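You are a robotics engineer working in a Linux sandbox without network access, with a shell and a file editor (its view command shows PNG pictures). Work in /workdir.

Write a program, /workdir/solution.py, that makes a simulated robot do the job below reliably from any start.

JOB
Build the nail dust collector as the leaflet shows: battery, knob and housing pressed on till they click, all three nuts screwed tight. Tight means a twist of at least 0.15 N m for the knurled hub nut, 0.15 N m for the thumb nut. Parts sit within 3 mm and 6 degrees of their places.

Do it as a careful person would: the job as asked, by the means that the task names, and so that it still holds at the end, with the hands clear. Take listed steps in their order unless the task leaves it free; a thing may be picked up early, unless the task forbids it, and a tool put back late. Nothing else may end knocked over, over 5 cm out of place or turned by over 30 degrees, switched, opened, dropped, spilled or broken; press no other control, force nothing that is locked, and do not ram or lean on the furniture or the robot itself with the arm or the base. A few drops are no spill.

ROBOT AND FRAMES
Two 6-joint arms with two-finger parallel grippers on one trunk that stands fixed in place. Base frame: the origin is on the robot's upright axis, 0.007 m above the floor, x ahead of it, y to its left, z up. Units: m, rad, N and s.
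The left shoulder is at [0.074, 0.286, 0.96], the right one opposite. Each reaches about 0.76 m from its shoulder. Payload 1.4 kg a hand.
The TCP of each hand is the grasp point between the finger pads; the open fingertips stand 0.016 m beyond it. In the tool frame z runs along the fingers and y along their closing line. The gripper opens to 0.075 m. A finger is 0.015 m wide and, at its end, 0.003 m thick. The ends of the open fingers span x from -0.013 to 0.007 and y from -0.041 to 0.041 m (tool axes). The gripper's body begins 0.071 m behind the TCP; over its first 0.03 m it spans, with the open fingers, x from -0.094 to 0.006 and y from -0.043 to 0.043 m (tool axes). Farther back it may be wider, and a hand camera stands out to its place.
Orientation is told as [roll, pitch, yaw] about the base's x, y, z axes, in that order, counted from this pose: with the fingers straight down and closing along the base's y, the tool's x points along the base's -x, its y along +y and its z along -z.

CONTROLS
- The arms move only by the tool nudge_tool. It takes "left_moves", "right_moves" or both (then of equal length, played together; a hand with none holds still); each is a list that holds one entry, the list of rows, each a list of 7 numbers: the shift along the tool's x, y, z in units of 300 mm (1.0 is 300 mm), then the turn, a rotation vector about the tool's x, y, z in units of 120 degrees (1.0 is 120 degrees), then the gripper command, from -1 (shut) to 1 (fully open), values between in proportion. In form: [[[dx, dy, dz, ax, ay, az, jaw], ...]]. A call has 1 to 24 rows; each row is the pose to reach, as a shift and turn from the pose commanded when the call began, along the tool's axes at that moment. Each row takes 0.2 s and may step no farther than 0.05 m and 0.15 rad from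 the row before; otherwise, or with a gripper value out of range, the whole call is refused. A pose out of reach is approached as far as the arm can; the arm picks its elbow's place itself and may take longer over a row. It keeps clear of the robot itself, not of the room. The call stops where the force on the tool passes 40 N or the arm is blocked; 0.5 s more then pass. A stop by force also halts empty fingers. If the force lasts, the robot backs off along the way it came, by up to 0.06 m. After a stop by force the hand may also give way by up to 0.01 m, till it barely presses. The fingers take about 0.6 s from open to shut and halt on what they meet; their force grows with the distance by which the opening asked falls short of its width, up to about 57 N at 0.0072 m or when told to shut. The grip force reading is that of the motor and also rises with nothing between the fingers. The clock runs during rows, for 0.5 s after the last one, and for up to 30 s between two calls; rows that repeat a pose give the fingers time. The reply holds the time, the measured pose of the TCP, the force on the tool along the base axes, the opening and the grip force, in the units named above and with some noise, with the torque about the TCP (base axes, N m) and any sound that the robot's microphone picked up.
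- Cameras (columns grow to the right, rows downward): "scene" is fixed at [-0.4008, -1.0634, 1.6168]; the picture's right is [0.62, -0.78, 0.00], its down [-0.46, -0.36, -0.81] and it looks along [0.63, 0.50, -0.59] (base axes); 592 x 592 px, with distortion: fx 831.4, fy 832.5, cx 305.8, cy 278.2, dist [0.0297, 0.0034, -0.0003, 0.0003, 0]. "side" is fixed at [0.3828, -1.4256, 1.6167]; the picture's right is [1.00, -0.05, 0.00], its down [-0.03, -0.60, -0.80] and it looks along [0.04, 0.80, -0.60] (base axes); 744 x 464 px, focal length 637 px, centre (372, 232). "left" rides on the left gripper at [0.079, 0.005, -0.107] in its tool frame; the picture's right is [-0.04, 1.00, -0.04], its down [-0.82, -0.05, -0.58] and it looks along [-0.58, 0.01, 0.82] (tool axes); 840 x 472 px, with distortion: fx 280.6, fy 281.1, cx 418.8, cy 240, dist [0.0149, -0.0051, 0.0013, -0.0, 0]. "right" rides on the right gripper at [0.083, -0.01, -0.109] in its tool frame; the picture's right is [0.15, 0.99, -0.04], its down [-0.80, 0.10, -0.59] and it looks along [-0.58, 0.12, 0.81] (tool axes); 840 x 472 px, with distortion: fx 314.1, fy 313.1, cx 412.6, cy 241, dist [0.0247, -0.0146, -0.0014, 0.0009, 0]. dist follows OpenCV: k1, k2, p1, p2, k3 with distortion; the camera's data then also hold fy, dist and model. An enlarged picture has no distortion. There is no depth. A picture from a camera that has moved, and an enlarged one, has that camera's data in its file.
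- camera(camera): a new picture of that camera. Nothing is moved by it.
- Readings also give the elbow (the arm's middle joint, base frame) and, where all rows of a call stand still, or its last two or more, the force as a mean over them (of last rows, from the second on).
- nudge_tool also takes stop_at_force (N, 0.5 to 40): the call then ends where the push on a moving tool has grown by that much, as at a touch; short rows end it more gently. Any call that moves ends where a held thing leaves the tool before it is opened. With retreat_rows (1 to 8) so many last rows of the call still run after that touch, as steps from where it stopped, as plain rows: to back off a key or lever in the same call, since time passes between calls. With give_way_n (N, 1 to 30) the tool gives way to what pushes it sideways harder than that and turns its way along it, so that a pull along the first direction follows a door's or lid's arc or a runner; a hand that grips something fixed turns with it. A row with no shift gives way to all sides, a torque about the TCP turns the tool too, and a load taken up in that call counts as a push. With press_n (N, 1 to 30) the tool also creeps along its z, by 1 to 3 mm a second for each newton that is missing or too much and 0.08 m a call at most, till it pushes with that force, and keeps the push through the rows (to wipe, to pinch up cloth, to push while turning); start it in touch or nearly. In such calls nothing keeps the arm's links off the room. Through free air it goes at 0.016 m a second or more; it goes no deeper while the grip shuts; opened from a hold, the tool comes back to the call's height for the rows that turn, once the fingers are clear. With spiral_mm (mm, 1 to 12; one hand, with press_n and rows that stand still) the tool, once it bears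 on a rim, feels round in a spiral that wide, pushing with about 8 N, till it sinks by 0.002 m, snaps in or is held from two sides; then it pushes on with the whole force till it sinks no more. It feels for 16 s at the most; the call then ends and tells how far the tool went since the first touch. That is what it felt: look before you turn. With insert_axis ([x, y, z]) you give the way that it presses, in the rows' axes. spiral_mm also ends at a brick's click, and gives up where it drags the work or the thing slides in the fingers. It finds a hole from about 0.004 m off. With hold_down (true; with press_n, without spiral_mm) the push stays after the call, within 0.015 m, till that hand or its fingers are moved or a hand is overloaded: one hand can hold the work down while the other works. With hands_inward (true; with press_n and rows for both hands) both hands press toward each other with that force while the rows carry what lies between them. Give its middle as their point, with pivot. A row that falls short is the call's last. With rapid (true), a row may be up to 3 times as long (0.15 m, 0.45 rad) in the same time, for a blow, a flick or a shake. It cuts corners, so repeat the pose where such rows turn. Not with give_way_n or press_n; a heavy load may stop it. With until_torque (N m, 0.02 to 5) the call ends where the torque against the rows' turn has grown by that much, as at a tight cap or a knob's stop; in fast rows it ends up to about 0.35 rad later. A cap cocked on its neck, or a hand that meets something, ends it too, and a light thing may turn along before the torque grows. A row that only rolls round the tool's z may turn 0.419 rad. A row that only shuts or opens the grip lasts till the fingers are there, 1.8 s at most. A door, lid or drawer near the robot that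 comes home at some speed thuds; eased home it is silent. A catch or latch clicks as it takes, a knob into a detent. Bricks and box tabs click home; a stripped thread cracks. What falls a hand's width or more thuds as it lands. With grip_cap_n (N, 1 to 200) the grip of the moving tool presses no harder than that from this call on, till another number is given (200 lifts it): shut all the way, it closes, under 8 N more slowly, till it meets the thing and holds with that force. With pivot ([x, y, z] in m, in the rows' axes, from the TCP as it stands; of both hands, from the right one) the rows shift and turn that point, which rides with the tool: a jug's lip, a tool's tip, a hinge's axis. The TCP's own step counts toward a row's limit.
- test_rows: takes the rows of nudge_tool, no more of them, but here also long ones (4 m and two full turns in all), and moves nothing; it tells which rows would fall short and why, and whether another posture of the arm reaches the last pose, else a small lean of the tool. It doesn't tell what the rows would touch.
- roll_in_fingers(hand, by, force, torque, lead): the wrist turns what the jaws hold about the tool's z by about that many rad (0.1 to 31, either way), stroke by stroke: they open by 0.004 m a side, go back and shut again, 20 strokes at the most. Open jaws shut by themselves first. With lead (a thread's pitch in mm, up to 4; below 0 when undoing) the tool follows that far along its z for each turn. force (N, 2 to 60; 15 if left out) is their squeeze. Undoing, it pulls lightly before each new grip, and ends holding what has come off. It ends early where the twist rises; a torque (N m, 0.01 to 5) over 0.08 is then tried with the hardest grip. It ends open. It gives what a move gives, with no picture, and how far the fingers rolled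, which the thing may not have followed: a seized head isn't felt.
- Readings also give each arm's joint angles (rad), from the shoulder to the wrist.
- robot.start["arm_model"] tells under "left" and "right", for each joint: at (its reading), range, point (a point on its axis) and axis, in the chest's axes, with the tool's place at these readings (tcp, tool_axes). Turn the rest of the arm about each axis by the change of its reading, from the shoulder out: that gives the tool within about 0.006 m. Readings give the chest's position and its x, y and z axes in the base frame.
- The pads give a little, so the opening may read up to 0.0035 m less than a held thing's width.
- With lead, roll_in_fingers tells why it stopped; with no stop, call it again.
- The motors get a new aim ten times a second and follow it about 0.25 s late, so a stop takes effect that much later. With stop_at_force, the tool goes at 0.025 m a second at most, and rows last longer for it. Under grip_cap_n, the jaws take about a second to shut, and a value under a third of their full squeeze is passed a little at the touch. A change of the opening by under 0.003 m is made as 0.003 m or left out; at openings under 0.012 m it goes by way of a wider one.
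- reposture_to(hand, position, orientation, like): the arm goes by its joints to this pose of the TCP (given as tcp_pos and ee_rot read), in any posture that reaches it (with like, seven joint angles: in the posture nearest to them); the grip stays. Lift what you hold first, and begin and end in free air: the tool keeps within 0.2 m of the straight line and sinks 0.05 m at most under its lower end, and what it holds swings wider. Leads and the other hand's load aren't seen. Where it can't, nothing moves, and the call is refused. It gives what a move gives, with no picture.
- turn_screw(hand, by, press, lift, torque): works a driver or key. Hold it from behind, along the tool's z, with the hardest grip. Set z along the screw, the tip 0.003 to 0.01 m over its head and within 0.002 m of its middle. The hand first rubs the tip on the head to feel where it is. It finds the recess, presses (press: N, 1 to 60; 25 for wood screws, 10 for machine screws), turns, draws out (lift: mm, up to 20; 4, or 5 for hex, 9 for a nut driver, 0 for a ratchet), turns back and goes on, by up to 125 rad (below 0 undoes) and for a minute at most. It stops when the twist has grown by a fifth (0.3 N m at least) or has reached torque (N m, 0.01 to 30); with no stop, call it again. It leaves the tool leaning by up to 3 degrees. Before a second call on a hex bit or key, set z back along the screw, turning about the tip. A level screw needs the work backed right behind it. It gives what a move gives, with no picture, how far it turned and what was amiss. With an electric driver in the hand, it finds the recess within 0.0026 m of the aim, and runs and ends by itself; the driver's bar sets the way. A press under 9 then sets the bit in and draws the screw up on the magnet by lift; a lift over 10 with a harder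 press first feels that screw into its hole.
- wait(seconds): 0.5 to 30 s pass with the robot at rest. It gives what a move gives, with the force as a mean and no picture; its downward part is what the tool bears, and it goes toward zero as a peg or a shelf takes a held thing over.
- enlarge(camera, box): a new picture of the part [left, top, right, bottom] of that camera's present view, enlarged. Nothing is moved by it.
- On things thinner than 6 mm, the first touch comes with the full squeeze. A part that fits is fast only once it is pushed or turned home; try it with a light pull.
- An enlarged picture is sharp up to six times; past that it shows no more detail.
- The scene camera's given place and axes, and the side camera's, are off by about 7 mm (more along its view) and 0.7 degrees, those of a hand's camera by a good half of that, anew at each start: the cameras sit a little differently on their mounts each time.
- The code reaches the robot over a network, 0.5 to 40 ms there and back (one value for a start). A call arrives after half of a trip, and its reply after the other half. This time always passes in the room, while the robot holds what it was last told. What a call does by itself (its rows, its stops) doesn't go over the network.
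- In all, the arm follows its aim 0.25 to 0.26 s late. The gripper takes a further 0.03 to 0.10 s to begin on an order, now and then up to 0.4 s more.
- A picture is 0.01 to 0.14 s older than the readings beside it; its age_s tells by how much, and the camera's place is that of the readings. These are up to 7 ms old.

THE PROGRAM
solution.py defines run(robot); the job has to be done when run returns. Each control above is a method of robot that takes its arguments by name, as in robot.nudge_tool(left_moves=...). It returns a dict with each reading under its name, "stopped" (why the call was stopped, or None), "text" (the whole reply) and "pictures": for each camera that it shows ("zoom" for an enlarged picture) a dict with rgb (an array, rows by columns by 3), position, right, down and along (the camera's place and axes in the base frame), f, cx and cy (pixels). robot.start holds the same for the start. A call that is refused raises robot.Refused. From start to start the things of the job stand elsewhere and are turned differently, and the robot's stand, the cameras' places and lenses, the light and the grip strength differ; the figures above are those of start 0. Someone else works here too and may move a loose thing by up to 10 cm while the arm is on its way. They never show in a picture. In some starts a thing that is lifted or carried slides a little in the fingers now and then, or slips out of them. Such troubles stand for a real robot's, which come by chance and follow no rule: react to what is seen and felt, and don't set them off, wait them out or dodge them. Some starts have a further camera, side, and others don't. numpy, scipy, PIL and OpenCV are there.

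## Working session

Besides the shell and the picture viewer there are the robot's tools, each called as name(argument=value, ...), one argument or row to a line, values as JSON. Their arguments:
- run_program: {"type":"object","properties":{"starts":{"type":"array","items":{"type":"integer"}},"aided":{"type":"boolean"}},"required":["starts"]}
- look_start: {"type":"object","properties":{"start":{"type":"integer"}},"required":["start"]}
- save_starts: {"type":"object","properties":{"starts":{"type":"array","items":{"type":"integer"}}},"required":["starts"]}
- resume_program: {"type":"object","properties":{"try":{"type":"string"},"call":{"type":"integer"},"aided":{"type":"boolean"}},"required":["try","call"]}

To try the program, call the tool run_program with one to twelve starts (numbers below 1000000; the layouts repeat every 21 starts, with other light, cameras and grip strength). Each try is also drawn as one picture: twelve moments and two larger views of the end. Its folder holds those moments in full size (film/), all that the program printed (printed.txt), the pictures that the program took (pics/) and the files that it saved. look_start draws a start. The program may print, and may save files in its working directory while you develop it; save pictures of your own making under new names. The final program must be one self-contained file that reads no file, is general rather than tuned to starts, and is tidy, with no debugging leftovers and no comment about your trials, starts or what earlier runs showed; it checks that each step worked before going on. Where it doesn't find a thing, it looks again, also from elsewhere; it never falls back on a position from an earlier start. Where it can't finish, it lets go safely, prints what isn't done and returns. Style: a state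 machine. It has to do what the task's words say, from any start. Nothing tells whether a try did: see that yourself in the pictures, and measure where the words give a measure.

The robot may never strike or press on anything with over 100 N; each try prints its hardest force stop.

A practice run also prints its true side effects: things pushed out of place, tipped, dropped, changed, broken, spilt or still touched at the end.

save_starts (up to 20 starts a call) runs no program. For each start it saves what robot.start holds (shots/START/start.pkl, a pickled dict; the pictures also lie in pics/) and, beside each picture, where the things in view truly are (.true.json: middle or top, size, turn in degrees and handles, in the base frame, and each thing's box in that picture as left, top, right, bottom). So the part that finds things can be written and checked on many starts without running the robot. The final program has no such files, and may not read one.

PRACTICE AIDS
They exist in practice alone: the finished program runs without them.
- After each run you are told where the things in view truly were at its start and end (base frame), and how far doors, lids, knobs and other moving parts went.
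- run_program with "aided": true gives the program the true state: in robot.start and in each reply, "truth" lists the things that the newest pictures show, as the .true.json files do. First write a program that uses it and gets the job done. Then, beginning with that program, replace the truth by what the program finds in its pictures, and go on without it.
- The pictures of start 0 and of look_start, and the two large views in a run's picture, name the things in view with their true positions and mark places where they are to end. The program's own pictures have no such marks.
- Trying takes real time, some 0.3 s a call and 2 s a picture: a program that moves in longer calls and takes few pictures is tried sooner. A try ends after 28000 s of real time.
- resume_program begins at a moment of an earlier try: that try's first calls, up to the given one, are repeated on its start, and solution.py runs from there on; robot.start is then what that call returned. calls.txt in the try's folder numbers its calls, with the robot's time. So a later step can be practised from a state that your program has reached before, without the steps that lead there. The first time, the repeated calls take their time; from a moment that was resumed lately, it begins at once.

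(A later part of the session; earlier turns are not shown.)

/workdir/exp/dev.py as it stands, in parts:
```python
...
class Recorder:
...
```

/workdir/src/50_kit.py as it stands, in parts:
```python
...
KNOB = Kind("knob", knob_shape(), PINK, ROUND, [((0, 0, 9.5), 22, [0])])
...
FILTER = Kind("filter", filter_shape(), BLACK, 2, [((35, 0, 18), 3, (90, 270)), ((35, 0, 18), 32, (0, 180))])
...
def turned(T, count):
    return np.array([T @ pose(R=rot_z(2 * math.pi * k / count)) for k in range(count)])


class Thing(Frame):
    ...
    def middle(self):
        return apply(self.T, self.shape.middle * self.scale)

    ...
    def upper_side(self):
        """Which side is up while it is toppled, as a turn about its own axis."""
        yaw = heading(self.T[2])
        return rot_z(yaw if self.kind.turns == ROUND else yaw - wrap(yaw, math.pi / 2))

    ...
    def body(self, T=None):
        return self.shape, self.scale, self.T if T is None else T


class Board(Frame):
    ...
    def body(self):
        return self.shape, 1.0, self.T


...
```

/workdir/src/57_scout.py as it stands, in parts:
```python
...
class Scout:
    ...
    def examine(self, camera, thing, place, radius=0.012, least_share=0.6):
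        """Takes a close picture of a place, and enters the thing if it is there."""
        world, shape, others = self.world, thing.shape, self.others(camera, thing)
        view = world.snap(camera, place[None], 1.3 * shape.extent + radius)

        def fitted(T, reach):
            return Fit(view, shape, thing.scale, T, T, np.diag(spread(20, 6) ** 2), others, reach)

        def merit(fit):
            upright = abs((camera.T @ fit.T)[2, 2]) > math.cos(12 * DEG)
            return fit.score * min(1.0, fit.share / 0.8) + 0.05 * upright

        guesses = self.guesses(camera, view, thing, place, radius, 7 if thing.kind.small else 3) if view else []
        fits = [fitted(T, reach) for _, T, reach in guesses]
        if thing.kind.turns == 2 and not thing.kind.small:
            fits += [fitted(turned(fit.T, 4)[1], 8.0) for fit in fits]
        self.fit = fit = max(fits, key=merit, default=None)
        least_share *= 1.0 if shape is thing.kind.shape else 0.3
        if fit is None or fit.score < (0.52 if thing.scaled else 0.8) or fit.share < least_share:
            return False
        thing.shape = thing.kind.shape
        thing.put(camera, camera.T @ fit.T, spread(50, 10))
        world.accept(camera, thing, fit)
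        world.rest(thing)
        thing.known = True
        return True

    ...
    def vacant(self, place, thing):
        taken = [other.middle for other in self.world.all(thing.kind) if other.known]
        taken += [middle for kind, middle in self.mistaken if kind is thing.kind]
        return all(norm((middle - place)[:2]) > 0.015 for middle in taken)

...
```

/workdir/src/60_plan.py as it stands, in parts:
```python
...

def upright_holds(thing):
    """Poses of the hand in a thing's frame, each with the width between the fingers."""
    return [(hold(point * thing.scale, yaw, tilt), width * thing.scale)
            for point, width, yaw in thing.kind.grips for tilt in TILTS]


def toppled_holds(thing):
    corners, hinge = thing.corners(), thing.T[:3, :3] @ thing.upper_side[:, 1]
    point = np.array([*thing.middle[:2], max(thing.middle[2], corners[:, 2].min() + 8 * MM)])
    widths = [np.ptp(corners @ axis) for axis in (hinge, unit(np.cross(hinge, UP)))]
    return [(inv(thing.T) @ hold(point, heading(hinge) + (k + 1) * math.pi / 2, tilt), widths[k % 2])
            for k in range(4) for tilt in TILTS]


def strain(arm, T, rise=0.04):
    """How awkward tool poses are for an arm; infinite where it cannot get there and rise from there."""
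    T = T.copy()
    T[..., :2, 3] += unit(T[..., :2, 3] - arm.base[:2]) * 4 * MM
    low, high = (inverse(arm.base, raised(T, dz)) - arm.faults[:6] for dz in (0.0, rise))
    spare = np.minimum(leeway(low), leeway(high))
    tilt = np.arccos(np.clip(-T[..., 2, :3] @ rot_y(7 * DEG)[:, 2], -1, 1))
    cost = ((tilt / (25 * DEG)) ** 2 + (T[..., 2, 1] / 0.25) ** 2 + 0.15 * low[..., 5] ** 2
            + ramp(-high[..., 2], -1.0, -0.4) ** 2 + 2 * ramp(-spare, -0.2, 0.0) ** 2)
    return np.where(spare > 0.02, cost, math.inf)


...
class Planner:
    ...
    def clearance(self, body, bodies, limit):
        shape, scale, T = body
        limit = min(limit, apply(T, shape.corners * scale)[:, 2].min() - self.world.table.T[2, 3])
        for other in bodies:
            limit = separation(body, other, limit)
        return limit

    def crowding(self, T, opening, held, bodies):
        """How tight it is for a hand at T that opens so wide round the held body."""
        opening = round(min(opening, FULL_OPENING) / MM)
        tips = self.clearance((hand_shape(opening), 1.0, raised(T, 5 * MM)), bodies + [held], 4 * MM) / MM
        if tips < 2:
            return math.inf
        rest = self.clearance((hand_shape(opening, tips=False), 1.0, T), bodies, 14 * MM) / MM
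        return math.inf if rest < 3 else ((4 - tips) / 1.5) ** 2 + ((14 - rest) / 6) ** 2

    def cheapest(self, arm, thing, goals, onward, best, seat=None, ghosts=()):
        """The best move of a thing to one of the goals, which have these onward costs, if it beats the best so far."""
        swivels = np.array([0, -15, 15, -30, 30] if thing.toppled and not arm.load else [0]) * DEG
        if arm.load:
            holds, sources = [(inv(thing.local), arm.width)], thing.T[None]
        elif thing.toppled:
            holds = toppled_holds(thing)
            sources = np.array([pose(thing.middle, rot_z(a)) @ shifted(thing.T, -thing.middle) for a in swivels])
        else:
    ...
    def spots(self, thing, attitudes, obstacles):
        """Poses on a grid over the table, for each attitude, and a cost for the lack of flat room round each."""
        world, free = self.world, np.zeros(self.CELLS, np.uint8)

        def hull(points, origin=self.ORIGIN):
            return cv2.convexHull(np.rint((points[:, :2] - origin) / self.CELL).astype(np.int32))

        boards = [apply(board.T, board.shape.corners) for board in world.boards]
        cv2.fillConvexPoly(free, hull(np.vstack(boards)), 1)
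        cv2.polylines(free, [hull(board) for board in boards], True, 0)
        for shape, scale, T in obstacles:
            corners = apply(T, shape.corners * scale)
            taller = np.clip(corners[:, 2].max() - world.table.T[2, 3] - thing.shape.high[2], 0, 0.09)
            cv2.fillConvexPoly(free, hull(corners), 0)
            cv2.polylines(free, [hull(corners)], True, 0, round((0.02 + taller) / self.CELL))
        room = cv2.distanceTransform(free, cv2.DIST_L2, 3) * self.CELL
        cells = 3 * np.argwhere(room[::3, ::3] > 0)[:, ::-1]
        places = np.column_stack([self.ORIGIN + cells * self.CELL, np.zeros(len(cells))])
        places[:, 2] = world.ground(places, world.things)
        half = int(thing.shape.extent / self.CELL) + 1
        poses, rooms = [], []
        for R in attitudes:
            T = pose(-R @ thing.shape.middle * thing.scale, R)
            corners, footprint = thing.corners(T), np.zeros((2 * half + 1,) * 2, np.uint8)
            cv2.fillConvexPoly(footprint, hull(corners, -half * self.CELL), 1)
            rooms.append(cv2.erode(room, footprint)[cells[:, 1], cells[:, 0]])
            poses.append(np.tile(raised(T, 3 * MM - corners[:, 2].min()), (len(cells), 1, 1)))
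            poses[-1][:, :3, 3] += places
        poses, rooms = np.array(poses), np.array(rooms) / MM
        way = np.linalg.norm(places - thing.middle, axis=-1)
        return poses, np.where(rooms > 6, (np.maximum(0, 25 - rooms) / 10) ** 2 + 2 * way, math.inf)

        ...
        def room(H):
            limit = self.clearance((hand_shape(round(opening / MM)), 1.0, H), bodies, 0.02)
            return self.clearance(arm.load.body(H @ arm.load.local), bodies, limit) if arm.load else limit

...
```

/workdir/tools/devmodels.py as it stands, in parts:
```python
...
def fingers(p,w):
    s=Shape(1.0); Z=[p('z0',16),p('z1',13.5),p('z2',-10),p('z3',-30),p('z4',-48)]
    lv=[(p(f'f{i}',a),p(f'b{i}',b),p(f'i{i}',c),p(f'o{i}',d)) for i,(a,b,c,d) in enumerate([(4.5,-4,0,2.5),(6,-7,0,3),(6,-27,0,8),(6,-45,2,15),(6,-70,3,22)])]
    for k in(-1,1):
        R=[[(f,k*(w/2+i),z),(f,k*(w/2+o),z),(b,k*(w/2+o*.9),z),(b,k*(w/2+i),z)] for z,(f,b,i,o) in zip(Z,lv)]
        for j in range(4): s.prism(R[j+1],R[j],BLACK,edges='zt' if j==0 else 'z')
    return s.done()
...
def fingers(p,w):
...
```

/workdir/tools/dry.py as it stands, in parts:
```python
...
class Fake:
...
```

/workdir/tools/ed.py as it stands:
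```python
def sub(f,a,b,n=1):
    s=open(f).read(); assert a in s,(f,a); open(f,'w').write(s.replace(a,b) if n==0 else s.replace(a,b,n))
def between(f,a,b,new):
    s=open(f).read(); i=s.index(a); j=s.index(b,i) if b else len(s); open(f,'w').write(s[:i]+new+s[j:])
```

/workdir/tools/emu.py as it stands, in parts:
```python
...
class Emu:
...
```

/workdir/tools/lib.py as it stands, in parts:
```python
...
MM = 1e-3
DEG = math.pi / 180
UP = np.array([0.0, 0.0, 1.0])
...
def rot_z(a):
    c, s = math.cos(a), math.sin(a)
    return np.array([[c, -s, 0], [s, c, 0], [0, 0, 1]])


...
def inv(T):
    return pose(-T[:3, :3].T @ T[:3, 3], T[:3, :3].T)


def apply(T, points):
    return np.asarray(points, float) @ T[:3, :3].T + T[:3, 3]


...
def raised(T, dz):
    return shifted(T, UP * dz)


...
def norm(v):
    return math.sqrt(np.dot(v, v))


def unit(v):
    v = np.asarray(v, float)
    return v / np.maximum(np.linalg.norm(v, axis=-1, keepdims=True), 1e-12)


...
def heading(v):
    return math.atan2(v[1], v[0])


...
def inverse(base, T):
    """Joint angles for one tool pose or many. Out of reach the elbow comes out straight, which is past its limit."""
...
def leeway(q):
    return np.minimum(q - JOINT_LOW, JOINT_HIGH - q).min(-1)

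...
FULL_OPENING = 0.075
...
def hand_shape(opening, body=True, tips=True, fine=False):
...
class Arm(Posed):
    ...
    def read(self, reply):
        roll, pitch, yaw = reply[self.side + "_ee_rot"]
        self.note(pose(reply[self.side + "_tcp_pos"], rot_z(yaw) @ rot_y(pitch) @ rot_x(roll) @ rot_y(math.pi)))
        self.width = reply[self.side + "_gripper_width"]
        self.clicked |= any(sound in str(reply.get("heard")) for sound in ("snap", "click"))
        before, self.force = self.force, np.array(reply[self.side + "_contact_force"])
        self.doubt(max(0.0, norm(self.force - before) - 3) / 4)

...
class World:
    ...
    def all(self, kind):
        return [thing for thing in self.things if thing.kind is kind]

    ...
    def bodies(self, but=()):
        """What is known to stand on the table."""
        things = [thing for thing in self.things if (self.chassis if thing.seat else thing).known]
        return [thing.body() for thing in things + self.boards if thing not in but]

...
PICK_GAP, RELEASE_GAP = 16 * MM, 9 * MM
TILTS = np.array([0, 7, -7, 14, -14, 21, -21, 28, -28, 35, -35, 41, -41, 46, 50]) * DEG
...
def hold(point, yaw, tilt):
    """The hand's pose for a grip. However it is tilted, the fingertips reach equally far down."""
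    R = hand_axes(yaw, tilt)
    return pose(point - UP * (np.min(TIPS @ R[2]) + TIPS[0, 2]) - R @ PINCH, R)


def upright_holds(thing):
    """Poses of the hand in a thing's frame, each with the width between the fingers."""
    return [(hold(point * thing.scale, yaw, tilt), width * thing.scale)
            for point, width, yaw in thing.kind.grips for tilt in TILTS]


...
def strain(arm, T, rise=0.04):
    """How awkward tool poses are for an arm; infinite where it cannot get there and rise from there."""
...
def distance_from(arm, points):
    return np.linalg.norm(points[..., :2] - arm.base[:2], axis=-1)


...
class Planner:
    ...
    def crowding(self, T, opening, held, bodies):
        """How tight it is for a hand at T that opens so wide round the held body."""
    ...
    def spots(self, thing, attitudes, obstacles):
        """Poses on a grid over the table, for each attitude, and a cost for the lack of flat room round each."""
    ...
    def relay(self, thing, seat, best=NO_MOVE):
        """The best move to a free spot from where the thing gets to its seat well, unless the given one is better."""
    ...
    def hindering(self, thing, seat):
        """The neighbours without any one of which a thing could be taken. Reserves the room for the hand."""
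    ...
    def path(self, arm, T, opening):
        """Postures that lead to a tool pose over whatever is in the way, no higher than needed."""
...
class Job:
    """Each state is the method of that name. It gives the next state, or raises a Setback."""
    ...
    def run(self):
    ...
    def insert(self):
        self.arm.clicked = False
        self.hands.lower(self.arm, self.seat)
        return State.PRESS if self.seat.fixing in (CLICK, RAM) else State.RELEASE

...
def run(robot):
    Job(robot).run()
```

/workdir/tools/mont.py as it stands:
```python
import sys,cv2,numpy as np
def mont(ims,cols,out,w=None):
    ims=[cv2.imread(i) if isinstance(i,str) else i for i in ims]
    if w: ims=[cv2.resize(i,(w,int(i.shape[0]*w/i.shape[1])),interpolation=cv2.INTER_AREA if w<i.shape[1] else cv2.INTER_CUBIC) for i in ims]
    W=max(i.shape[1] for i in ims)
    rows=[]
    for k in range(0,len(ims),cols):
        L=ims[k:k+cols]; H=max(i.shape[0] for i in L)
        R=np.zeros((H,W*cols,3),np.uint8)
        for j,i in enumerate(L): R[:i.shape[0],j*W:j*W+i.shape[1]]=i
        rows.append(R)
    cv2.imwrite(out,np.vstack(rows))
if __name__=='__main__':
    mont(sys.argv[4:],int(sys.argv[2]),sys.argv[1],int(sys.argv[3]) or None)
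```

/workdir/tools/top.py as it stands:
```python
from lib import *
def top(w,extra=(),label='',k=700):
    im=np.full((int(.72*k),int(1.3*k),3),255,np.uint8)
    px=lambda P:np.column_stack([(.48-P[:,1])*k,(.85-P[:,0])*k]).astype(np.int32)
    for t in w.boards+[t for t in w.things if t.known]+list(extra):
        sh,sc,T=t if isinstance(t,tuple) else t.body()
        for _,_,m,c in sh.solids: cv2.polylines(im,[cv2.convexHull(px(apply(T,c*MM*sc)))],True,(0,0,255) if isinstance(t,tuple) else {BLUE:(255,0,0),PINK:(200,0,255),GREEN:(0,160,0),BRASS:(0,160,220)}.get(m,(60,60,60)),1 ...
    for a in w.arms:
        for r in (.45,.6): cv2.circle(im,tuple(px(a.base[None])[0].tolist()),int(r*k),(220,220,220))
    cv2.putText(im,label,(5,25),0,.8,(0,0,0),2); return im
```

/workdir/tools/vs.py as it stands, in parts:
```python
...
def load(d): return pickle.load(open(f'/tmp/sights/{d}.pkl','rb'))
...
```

View /tmp/m.png

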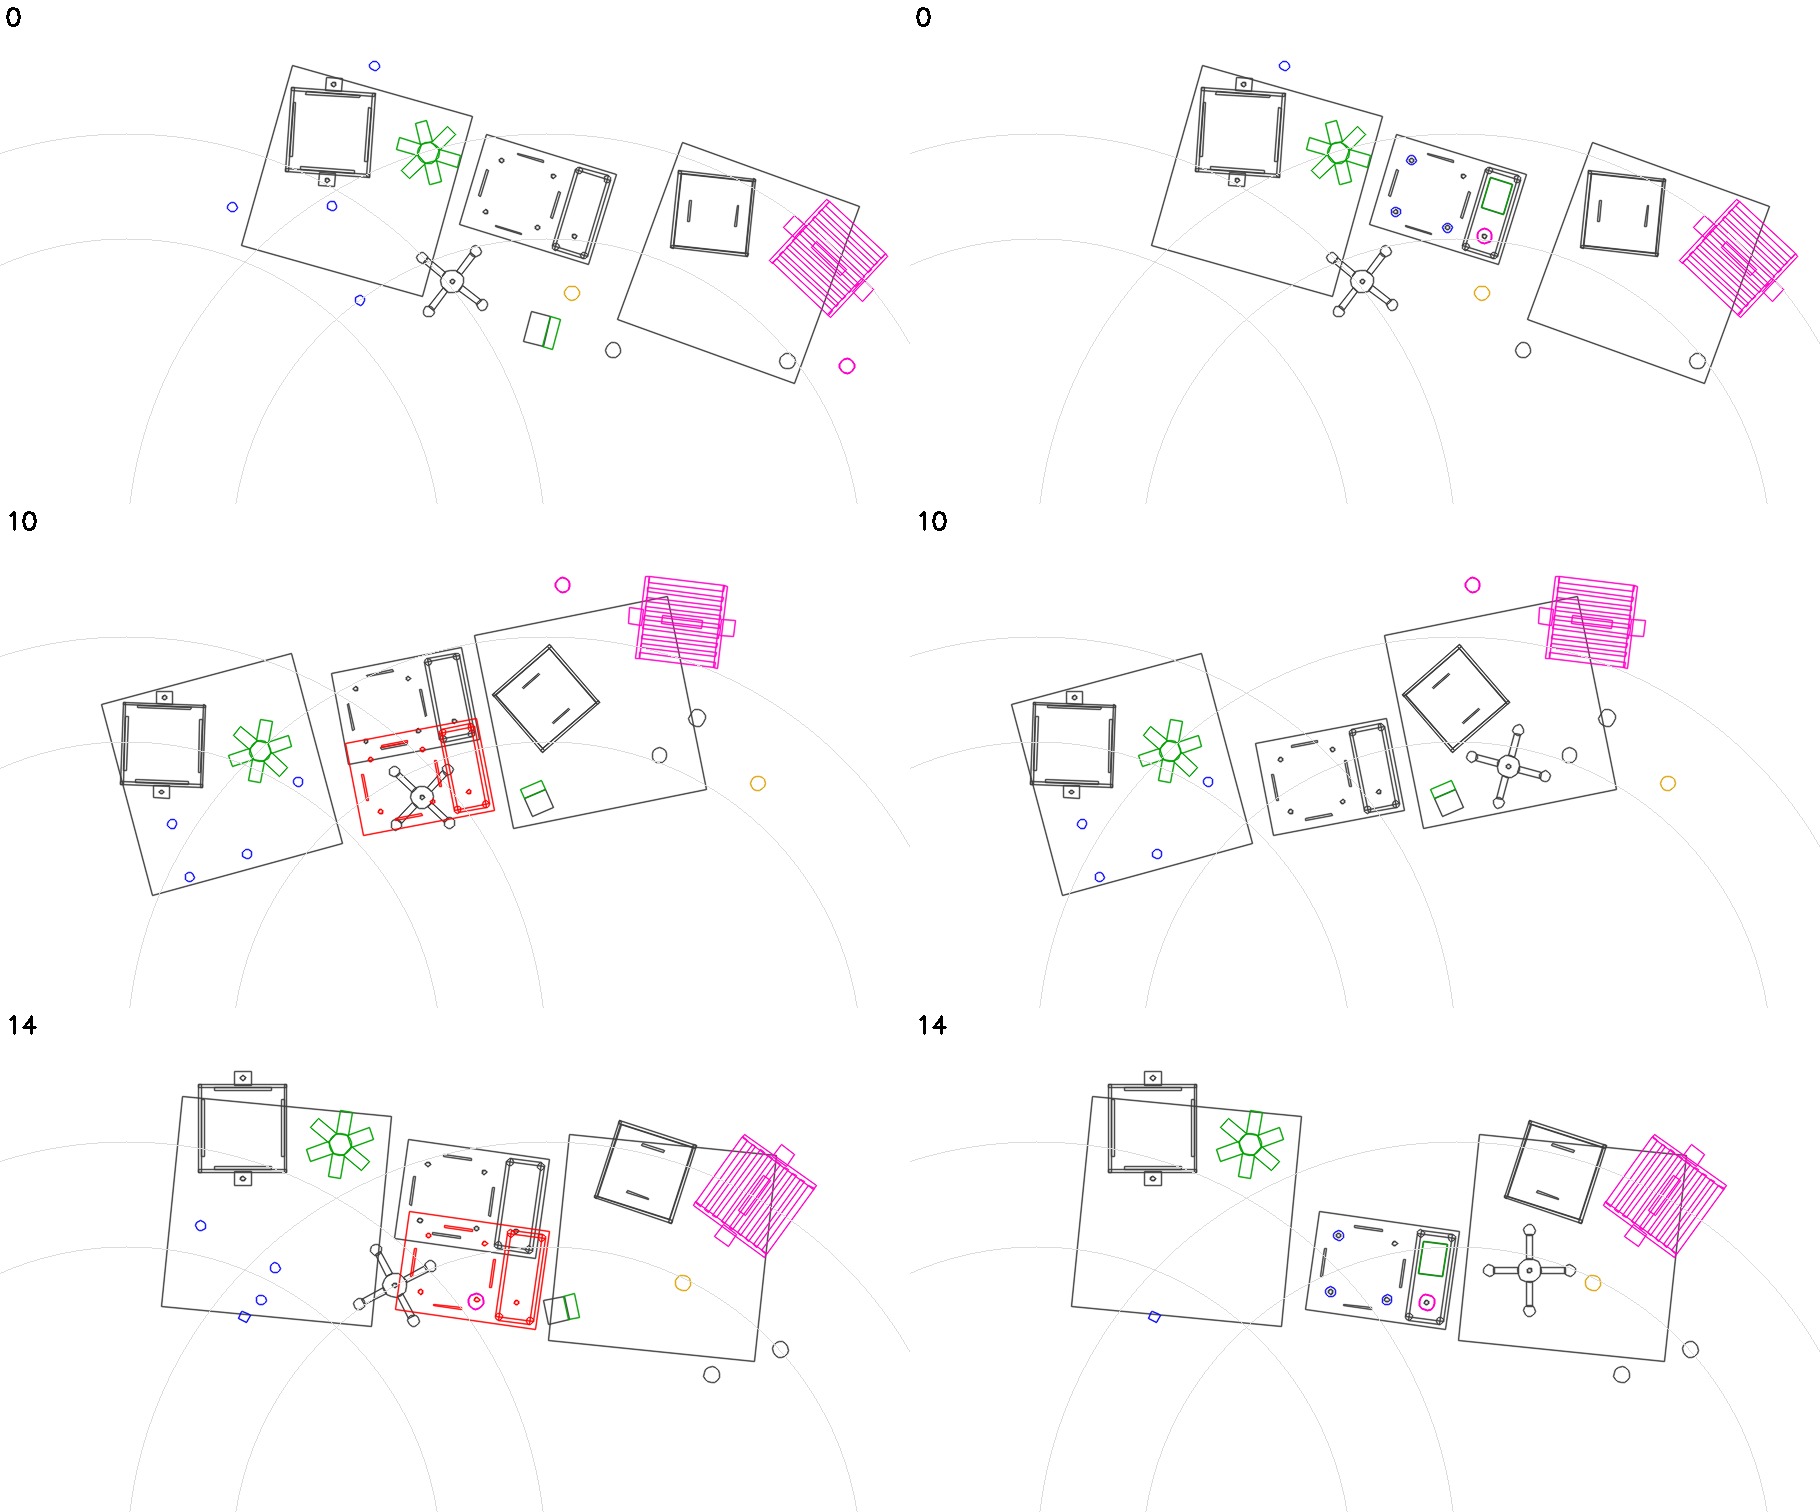

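```bash
cd /workdir && cat src/10_arm.py; ls shots; cat > /tmp/q.py <<'E'
import sys,glob,json,pickle; sys.path.insert(0,'/workdir/tools')
from lib import *
np.set_printoptions(precision=3,suppress=True)
for d in sorted(glob.glob('/workdir/shots/*'),key=lambda d:(int(d.split('/')[-1])%21,d)):
    st=int(d.split('/')[-1]); S={}
    for f in glob.glob(d+'/pics/*.true.json'):
        J=json.load(open(f)); J=J['things'] if isinstance(J,dict) and 'things' in J else J
        for t in J: S[t['name'],tuple(t['centre'])]=t
    far=[(n,c,round(min(math.hypot(c[0]-.06,c[1]-y) for y in(.3,-.3)),3)) for (n,c),t in S.items() if any(k in n for k in('damper','nut','knob','battery','motor','impeller','grille'))]
    far=[f for f in far if f[2]>.635]
    if far: print(st,st%21,far)
b=np.array([.06,-.3,.96])
for tilt in (35,41,46,50,55,60,65,70,75):
    r=.5
    while leeway(inverse(b,hold(b+(r+.002,0,-.21),0,tilt*DEG)))>0.0 and r<.9: r+=.002
    T=hold(np.array([r,0,.009]),0,tilt*DEG); print(tilt,round(r,3),apply(T,hand_shape(30,tips=False).corners)[:,2].min().round(3))
E
python /tmp/q.py
```

```text
# ---------------------------------------------------------------- arm kinematics

SHOULDER_OUT, UPPER_ARM, FOREARM, ELBOW_CRANK, WRIST_LINK = 0.02, 0.264, 0.25224, 0.24017, 0.074
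WRIST_TO_TCP = np.array([0.044, 0.0, 0.1663])
JOINT_LOW = np.array([-2.58, -1.53, 0.40, -1.53, -1.53, -2.05])
JOINT_HIGH = np.array([2.58, 2.05, 3.05, 1.53, 1.53, 2.05])


def forward(base, q):
    """Tool pose, and a point and the axis of every joint."""
    R1 = rot_z(q[0])
    R2 = R1 @ rot_y(q[1])
    R3 = R1 @ rot_y(q[1] + q[2] - ELBOW_CRANK)
    R4 = R1 @ rot_y(q[1] + q[2] + q[3])
    R6 = R4 @ rot_x(q[4]) @ rot_z(q[5])
    p2 = base + R1[:, 0] * SHOULDER_OUT
    p3 = p2 + R2[:, 2] * UPPER_ARM
    p4 = p3 + R3[:, 2] * FOREARM
    p5 = p4 + R4[:, 2] * WRIST_LINK
    axes = np.array([UP, R1[:, 1], R1[:, 1], R1[:, 1], R4[:, 0], R6[:, 2]])
    return pose(p5 + R6 @ WRIST_TO_TCP, R6), np.array([base, p2, p3, p4, p5, p5]), axes


def inverse(base, T):
    """Joint angles for one tool pose or many. Out of reach the elbow comes out straight, which is past its limit."""
    R = T[..., :3, :3]
    x, y, height = np.moveaxis(T[..., :3, 3] - R @ WRIST_TO_TCP - base, -1, 0)
    swing = np.arctan2(y, x)
    c, s = np.cos(swing)[..., None], np.sin(swing)[..., None]
    ahead, aside = c * R[..., 0, :] + s * R[..., 1, :], c * R[..., 1, :] - s * R[..., 0, :]
    pitch = np.arctan2(ahead[..., 2], R[..., 2, 2]) % (2 * math.pi)
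    r, z = np.hypot(x, y) - SHOULDER_OUT - WRIST_LINK * np.sin(pitch), height - WRIST_LINK * np.cos(pitch)
    bend = np.arccos(np.clip((r * r + z * z - UPPER_ARM ** 2 - FOREARM ** 2) / (2 * UPPER_ARM * FOREARM), -1, 1))
    shoulder = np.arctan2(r, z) - np.arctan2(FOREARM * np.sin(bend), UPPER_ARM + FOREARM * np.cos(bend))
    elbow = bend + ELBOW_CRANK
    return np.stack([swing, shoulder, elbow, pitch - shoulder - elbow,
                     -np.arcsin(np.clip(aside[..., 2], -1, 1)), np.arctan2(aside[..., 0], aside[..., 1])], -1)


def leeway(q):
    return np.minimum(q - JOINT_LOW, JOINT_HIGH - q).min(-1)
0
1
10
1008
11
12
13
14
15
16
17
18
19
2
20
21
24
3
31
4
42
5
6
7
8
9
0 0 [('fan damper', (0.756, -0.055, 0.739), 0.738)]
1008 0 [('fan damper', (0.756, -0.055, 0.739), 0.738)]
21 0 [('fan damper', (0.756, -0.055, 0.739), 0.738)]
42 0 [('fan damper', (0.756, -0.055, 0.739), 0.738)]
1 1 [('top grille', (0.677, -0.501, 0.765), 0.649)]
9 9 [('fan damper', (0.653, -0.023, 0.744), 0.655)]
10 10 [('top grille', (0.681, -0.494, 0.763), 0.651), ('speed knob', (0.734, -0.324, 0.756), 0.674)]
31 10 [('top grille', (0.681, -0.494, 0.763), 0.651), ('speed knob', (0.734, -0.324, 0.756), 0.674)]
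11 11 [('top grille', (0.717, -0.463, 0.753), 0.677)]
14 14 [('impeller', (0.655, -0.006, 0.763), 0.664)]
17 17 [('impeller', (0.626, 0.011, 0.762), 0.636)]
18 18 [('impeller', (0.66, 0.083, 0.751), 0.638)]
20 20 [('impeller', (0.665, -0.008, 0.759), 0.672)]
35 0.64 0.029
41 0.664 0.027
46 0.684 0.017
50 0.696 0.008
55 0.712 -0.003
60 0.726 -0.017
65 0.738 -0.031
70 0.748 -0.044
75 0.754 -0.057
```

```bash
cd /workdir && cat > /tmp/dbg.py <<'E'
import sys; sys.argv=['x']; exec(open('/workdir/tools/dry.py').read().split('for st in map')[0])
def rec(s):
    w=s.world; p=s.planner; t=w.all(KNOB)[0]; arm=w.right; print(t.middle*1e3,w.table.T[2,3],distance_from(arm,t.middle))
    for (G,width),tilt in zip(upright_holds(t),TILTS):
        S=turned(t.T,24); c=strain(arm,S@G)
        for k in np.where(np.isfinite(c))[0]:
            print(round(tilt/DEG),k,c[k],p.crowding(S[k]@G,width+PICK_GAP,t.body(),w.bodies([t])),p.crowding(S[k]@G,width+PICK_GAP,t.body(),w.bodies([t,w.all(FILTER)[0]])))
    print([o.name for o in p.hindering(t,s.seat)]); f=w.all(FILTER)[0]; print(p.relay(f,s.seats[11]).cost)
    os._exit(0)
Job.recover=rec
st=10; rng=np.random.default_rng(st); e=Emu(105+st%21); F=Fake(e); lib.JOB=J=Job(lib.Recorder(F)); F.T={a.side:a.reading for a in J.world.arms}; F.cmd=dict(F.T); J.run()
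E
./b; OMP_NUM_THREADS=1 python -u /tmp/dbg.py
```

```text
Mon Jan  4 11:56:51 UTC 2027
CHOOSE: no knob is in sight and in reach
[ 734. -324.  756.] 0.748 0.6743236759895057
46 15 3.4051902308021273 inf 0.572312011074152
46 16 4.575307959120847 inf 0.572312011074152
50 14 3.2905689852709537 inf inf
50 15 3.0747796866541797 inf inf
50 16 3.1250986362735285 inf inf
50 17 4.5591910279880175 inf inf
['filter']
inf
```

```bash
cd /workdir && python - <<'E'
import sys; sys.path.insert(0,'tools')
from ed import *
f='src/60_plan.py'
sub(f,'''        world, free = self.world, np.zeros(self.CELLS, np.uint8)
''','''        world, free, flat = self.world, np.zeros(self.CELLS, np.uint8), np.ones(self.CELLS, np.uint8)
''')
sub(f,'cv2.polylines(free, [hull(board) for board in boards], True, 0)','cv2.polylines(flat, [hull(board) for board in boards], True, 0)')
sub(f,'''        room = cv2.distanceTransform(free, cv2.DIST_L2, 3) * self.CELL
        cells = 3 * np.argwhere(room[::3, ::3] > 0)[:, ::-1]''','''        room = np.dstack([cv2.distanceTransform(mask, cv2.DIST_L2, 3) for mask in (free, flat)]) * self.CELL
        cells = 3 * np.argwhere(free[::3, ::3])[:, ::-1]''')
sub(f,'''        way = np.linalg.norm(places - thing.middle, axis=-1)
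        return poses, np.where(rooms > 6, (np.maximum(0, 25 - rooms) / 10) ** 2 + 2 * way, math.inf)''','''        lack = np.where(rooms > 6, (np.maximum(0, 25 - rooms) / (10, 12)) ** 2, (math.inf, math.inf if thing.kind.small else 4))
        return poses, lack.sum(-1) + 2 * np.linalg.norm(places - thing.middle, axis=-1)''')
between(f,'def upright_holds','def strain','''def upright_holds(thing):
    """Poses of the hand in a thing's frame, each with the width between the fingers."""
    return [(hold(point * thing.scale, yaw, tilt), width * thing.scale)
            for point, width, yaw in thing.kind.grips for tilt in TILTS]


def toppled_holds(thing):
    corners, hinge = thing.corners(), thing.T[:3, :3] @ thing.upper_side[:, 1]
    point = np.array([*thing.middle[:2], max(thing.middle[2], corners[:, 2].min() + 8 * MM)])
    widths = [np.ptp(corners @ axis) for axis in (hinge, unit(np.cross(hinge, UP)))]
    return [(inv(thing.T) @ hold(point, heading(hinge) + (k + 1) * math.pi / 2, tilt), widths[k % 2])
            for k in range(4) for tilt in TILTS]


''')
between(f,'    def crowding(','    def cheapest','''    def crowding(self, T, opening, held, bodies):
        """How tight it is for a hand at T that opens so wide round the held body. The fingertips may brush a board."""
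        opening, boards = round(min(opening, FULL_OPENING) / MM), [board.shape for board in self.world.boards]
        hand = hand_shape(opening), 1.0, raised(T, 5 * MM)
        tips = self.clearance(hand, [body for body in bodies + [held] if body[0] not in boards], 4 * MM) / MM
        if tips < 2:
            return math.inf
        tips = self.clearance(hand, [body for body in bodies if body[0] in boards], tips * MM) / MM
        rest = self.clearance((hand_shape(opening, tips=False), 1.0, T), bodies, 14 * MM) / MM
        return math.inf if rest < 3 else ((4 - tips) / 1.5) ** 2 + ((14 - rest) / 6) ** 2

''')
sub('src/57_scout.py','''            return False
        thing.shape = thing.kind.shape
''','''            return False
        if not thing.known and not self.vacant(apply(camera.T @ fit.T, shape.middle * thing.scale), thing):
            return False
        thing.shape = thing.kind.shape
''')
E
./dr; ./lg 019_1013 0 45 'exam.*thumb'
```

```text
      9 CHOOSE: no damper is in sight and in reach
      1 Not done: damper put in place; motor put in place; impeller put in place; hub nut screwed tight; housing put in place; grille used crosswise to press the housing home; filter put in place; gri
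      1 0 moves 7 sim 218 cpu 6 r 0.505->0.505 hits 0  battR dampL
      1 1 moves 24 sim 656 cpu 16 r 0.552->0.461 hits 1 (32, -0.1) motoR knobR chasR battR dampL dampL housL grilR grilR
      1 2 moves 18 sim 519 cpu 11 r 0.447->0.447 hits 0  battR housL grilR
      1 3 moves 20 sim 594 cpu 13 r 0.471->0.471 hits 18 (129, -3.2) battR impeL dampL dampL grilR
      1 4 moves 18 sim 524 cpu 9 r 0.426->0.426 hits 0  battR dampL grilR
      1 5 moves 17 sim 535 cpu 10 r 0.497->0.497 hits 0  battR grilR
      1 6 moves 18 sim 529 cpu 10 r 0.503->0.503 hits 0  battR dampL grilR
      1 7 moves 20 sim 551 cpu 11 r 0.518->0.446 hits 16 (127, -1.0) battR nutR chasR dampL grilR
      1 8 moves 17 sim 508 cpu 11 r 0.398->0.398 hits 0  battR grilR
      1 9 moves 21 sim 623 cpu 11 r 0.526->0.447 hits 1 (35, -0.4) battR nutL chasR dampL dampL grilR
      9 CHOOSE: no knob is in sight and in reach
      1 Not done: knob pressed on till it clicks; battery pressed on till it clicks; damper put in place; damper put in place; damper put in place; damper put in place; motor put in place; impeller pu
      1 10 moves 2 sim 84 cpu 6 r 0.540->0.439 hits 0  motoR chasR
      1 11 moves 20 sim 585 cpu 12 r 0.556->0.447 hits 0  battR knobR chasR grilR grilR
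      1 12 moves 19 sim 552 cpu 10 r 0.448->0.448 hits 0  battR dampL dampL grilR
      1 13 moves 18 sim 521 cpu 10 r 0.450->0.450 hits 0  battR housL grilR
      1 14 moves 22 sim 619 cpu 14 r 0.528->0.400 hits 18 (129, -3.4) battR knobR chasR dampL dampL housL grilR
      1 15 moves 17 sim 516 cpu 8 r 0.539->0.539 hits 0  battR grilR
      1 16 moves 18 sim 518 cpu 10 r 0.436->0.436 hits 0  battR dampL grilR
      1 17 moves 21 sim 607 cpu 15 r 0.488->0.488 hits 0  battR battR dampL dampL dampL grilR
      1 18 moves 19 sim 545 cpu 11 r 0.589->0.492 hits 1 (17, -0.1) knobR chasR battR grilR
      1 19 moves 19 sim 547 cpu 12 r 0.457->0.457 hits 0  battR dampL grilR grilR
      1 20 moves 19 sim 555 cpu 11 r 0.484->0.484 hits 0  battR dampL housL grilR
26 p24  exam right thumb nut ok 0.84 sh 1.00 [276. -518.5 754.5] err [-7.6 8.5 4.1] tilt 0/0 
27 p25  exam scene thumb nut ok 0.80 sh 1.00 [280. -528.5 760.8] err [0. -5.7 11.5] tilt 1/0 
```

```bash
cd /workdir && sed -i 's/\[:2\]) > 0.015 for middle in taken/[:2]) > 0.02 for middle in taken/' src/57_scout.py && cat > /tmp/dbg.py <<'E'
import sys; sys.argv=['x']; exec(open('/workdir/tools/dry.py').read().split('for st in map')[0])
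def rec(s):
    w=s.world; p=s.planner; t=w.all(KNOB)[0]; arm=w.right; f=w.all(FILTER)[0]
    print(len(p.reserved))
    for res in (p.reserved,p.reserved[:1],[]):
        g,c=p.spots(f,[rot_z(k*math.pi/12) for k in range(6)],w.bodies([f,*w.boards])+res); print(np.isfinite(c).sum(),g[np.isfinite(c)][::10,:2,3].T*100)
    os._exit(0)
Job.recover=rec
st=10; rng=np.random.default_rng(st); e=Emu(105+st%21); F=Fake(e); lib.JOB=J=Job(lib.Recorder(F)); F.T={a.side:a.reading for a in J.world.arms}; F.cmd=dict(F.T); J.run()
E
./b; OMP_NUM_THREADS=1 python -u /tmp/dbg.py
```

```text
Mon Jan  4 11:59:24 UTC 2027
CHOOSE: no knob is in sight and in reach
2
0 []
28 [[ 62.5  59.5  59.5]
 [-33.  -28.5 -27. ]]
28 [[ 62.5  59.5  59.5]
 [-33.  -28.5 -27. ]]
```

```bash
cd /workdir && cat tools/emu.py tools/tscan.py; ls /tmp/world*.pkl | wc -l
```

```text
import sys; sys.path.insert(0,'/workdir/tools')
from lib import *; import rlog,glob
TRUE = {'collector chassis': CHASSIS, 'fan housing': HOUSING, 'pleated filter': FILTER, 'top grille': GRILLE, 'fan motor': MOTOR, 'impeller': IMPELLER, 'battery pack': BATTERY, 'speed knob': KNOB, 'fan damper': DAMPER, 'knurled hub nut': HUB_NUT, 'thumb nut': THUMB_NUT}
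def rgb(p): return cv2.imread(p['file'])[...,::-1].copy()
class Emu:
    def __init__(s,start):
        s.L=L=rlog.load(glob.glob(f'/workdir/runs/01[34]_start{start}')[0]); s.start=L[0][2]
        for p in s.start['pictures'].values(): p['rgb']=rgb(p)
        P=[p for _,_,r in L[1:] for p in r['pictures'].values()]
        s.sets=[]
        for p in P:
            b=L[p['i']][1]['box']
            if b[:2]==[0,0] and b[2]==s.start['pictures'][p['cam']]['rgb'].shape[1]: s.sets.append([p])
            elif len(s.sets[-1])<10: s.sets[-1].append(p)
        s.sets=s.sets[:7+len(s.start['pictures'])-2]; s.count=0; s.cur={}
        T={}
        for _,_,r in L[:87]:
            for t in r.get('truth') or []:
                if not any(u['name']==t['name'] and norm(np.array(u['centre'])-t['centre'])<.005 for u in T.values()): T[len(T)]=t
        s.truth=list(T.values())
    def goto(s,w,k):
        p=s.sets[k][0]; s.cur[p['cam']]=s.sets[k]
        [a.read(p['read']) for a in w.arms if a.side==p['cam']]
        return {c.name:c for c in w.fixed+[a.camera for a in w.arms]}[p['cam']]
    def enlarge(s,camera,box):
        s.count+=1; S=s.cur[camera]; p=dict(S[0]); im=rgb(p); H,W=im.shape[:2]; z=W/(box[2]-box[0])
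        if z>1:
            p.update(f=p['f']*z,cx=(p['cx']-box[0])*z,cy=(p['cy']-box[1])*z); out=None
            for t in S:
                k=p['f']/t['f']; M=np.array([[k,0,p['cx']-.5-k*(t['cx']-.5)],[0,k,p['cy']-.5-k*(t['cy']-.5)]])
                if M[0,2]>W or M[1,2]>H or M[0,2]+k*W<0 or M[1,2]+k*H<0: continue
                i=rgb(t); a=cv2.warpAffine(i,M,(W,H),borderMode=cv2.BORDER_REPLICATE); m=cv2.warpAffine(np.ones(i.shape[:2],np.uint8),M,(W,H),flags=cv2.INTER_NEAREST)>0
                if out is None: out=a
                out[m]=a[m]
            im=out
        p['rgb']=im; return {'pictures':{'zoom':p}}
import sys,time; sys.path.insert(0,'/workdir/tools')
from emu import *; import pickle
np.set_printoptions(precision=0,suppress=True,linewidth=220)
_ex=Scout.examine; LOG=[]
def ex(s,camera,thing,place):
    C=camera.T; ok=_ex(s,camera,thing,place); f=s.fit
    t=min([t for t in e.truth if TRUE.get(t['name']) is thing.kind],key=lambda t:norm(t['centre']-place),default=dict(centre=place,yaw=0,tilt=0))
    LOG.append(dict(st=st,k=ks[cams.index(camera)],name=thing.name,pre=s.score,score=f.score if f else 0,share=f.share if f else 0,ok=ok,d=norm(t['centre']-place),T=f and f.T,place=apply(inv(C),place),scale=w.belief.scale,
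      dyaw=f and wrap(heading((C@f.T)[:3,0])/DEG-t['yaw'],360/thing.kind.turns),tilt=f and lean(C@f.T)/DEG,tt=t['tilt']))
    return ok
Scout.examine=ex
for st in map(int,sys.argv[2:]):
    e=Emu(st); w=World(e); sc=Scout(w); t0=time.time(); n=[]
    for ks in ((0,2),(4,1)):
        ks=ks+tuple(range(7,len(e.sets))); cams=[e.goto(w,k) for k in ks]
        if not n: [w.find_fingers(a) for a in w.arms]
        if not n or n[-1]<16: V=sc.scan(cams); n.append(sum(t.known for t in w.things))
    ks=(6,3)+ks[2:]; cams=[e.goto(w,k) for k in ks]; V=sc.scan(cams); sc.map_table(V); b,t_,o=sc.votes(V)
    im=(np.dstack([b,t_,o*.4])/2.5*255).clip(0,255).astype(np.uint8); px=lambda P:((np.array(P)[:,:2]-sc.GROUND[0,0,:2])/sc.CELL)[:,::-1].astype(np.int32)
    for B in w.boards: cv2.polylines(im,[px(apply(B.T,B.shape.corners[:4]))],True,(255,255,255),1)
    d,nn=w.brink; cv2.polylines(im,[px([nn*d+nn[::-1]*(1,-1)*s for s in (-1,1)])],False,(0,255,255),1); cv2.putText(im,str(st),(5,390),0,1,(255,255,255),2); cv2.imwrite(f'/tmp/map{st}.png',im)
    BE=[]
    for t in e.truth:
        if 'board' in t['name']:
            B=min(w.boards,key=lambda B:norm(B.T[:3,3]-t['centre'])); th=min([x for x in w.things if x.known and x.scaled and x.kind.count==1],key=lambda x:norm(x.middle-t['centre'])); u=[u for u in e.truth if TRUE.get(u['name']) is th.kind][0]
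            BE.append(np.r_[((B.T[:3,3]-t['centre'])-(th.middle-u['centre']))[:2]*1e3,wrap(heading(B.T[:3,0])/DEG-t['yaw'],90),(B.half*2-t['size'][0])*1e3])
    w.robot=w.left.robot=w.right.robot=None; [c.whole.__dict__.update(rgb=None) for c in cams]; pickle.dump((w,e.truth),open(f'/tmp/world{st}.pkl','wb'))
    bad=[]; E=[]
    for th in w.things:
        if not th.known: bad.append('MISS '+th.name); continue
        if not th.scaled: continue
        t=min([t for t in e.truth if TRUE.get(t['name']) is th.kind],key=lambda t:norm(t['centre']-th.middle)); d=th.middle-t['centre']; E.append(d)
        ti=lean(th.T)/DEG; dy=wrap(heading(th.T[:3,0])/DEG-t['yaw'],360/th.kind.turns)
        if norm(d)>.025 or abs(ti-t['tilt'])>10 or (not th.kind.small and abs(dy)>5): bad.append(f'{th.name} {d*1e3} tilt {ti:.0f}/{t["tilt"]} yaw {dy:.0f}')
    ch=[t for t in e.truth if 'chassis' in t['name']][0]
    print(st,n,'pics',e.count,'%.0fs'%(time.time()-t0),'scale %.3f'%(w.belief.scale/ch['size'][0]*.2),np.median(E,0)*1e3,*BE,bad,flush=True)
pickle.dump(LOG,open(f'/tmp/scan{sys.argv[1]}.pkl','wb'))
21
```

```bash
cd /workdir && ls /tmp/map*.png | wc -l; python - <<'E'
import sys,glob,os; sys.path.insert(0,'tools')
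from mont import mont; import cv2
os.remove('/tmp/m.png'); mont([cv2.imread(f) for f in sorted(glob.glob('/tmp/map1*.png'))],4,'/tmp/m.png',480)
E
```

```text
21
```

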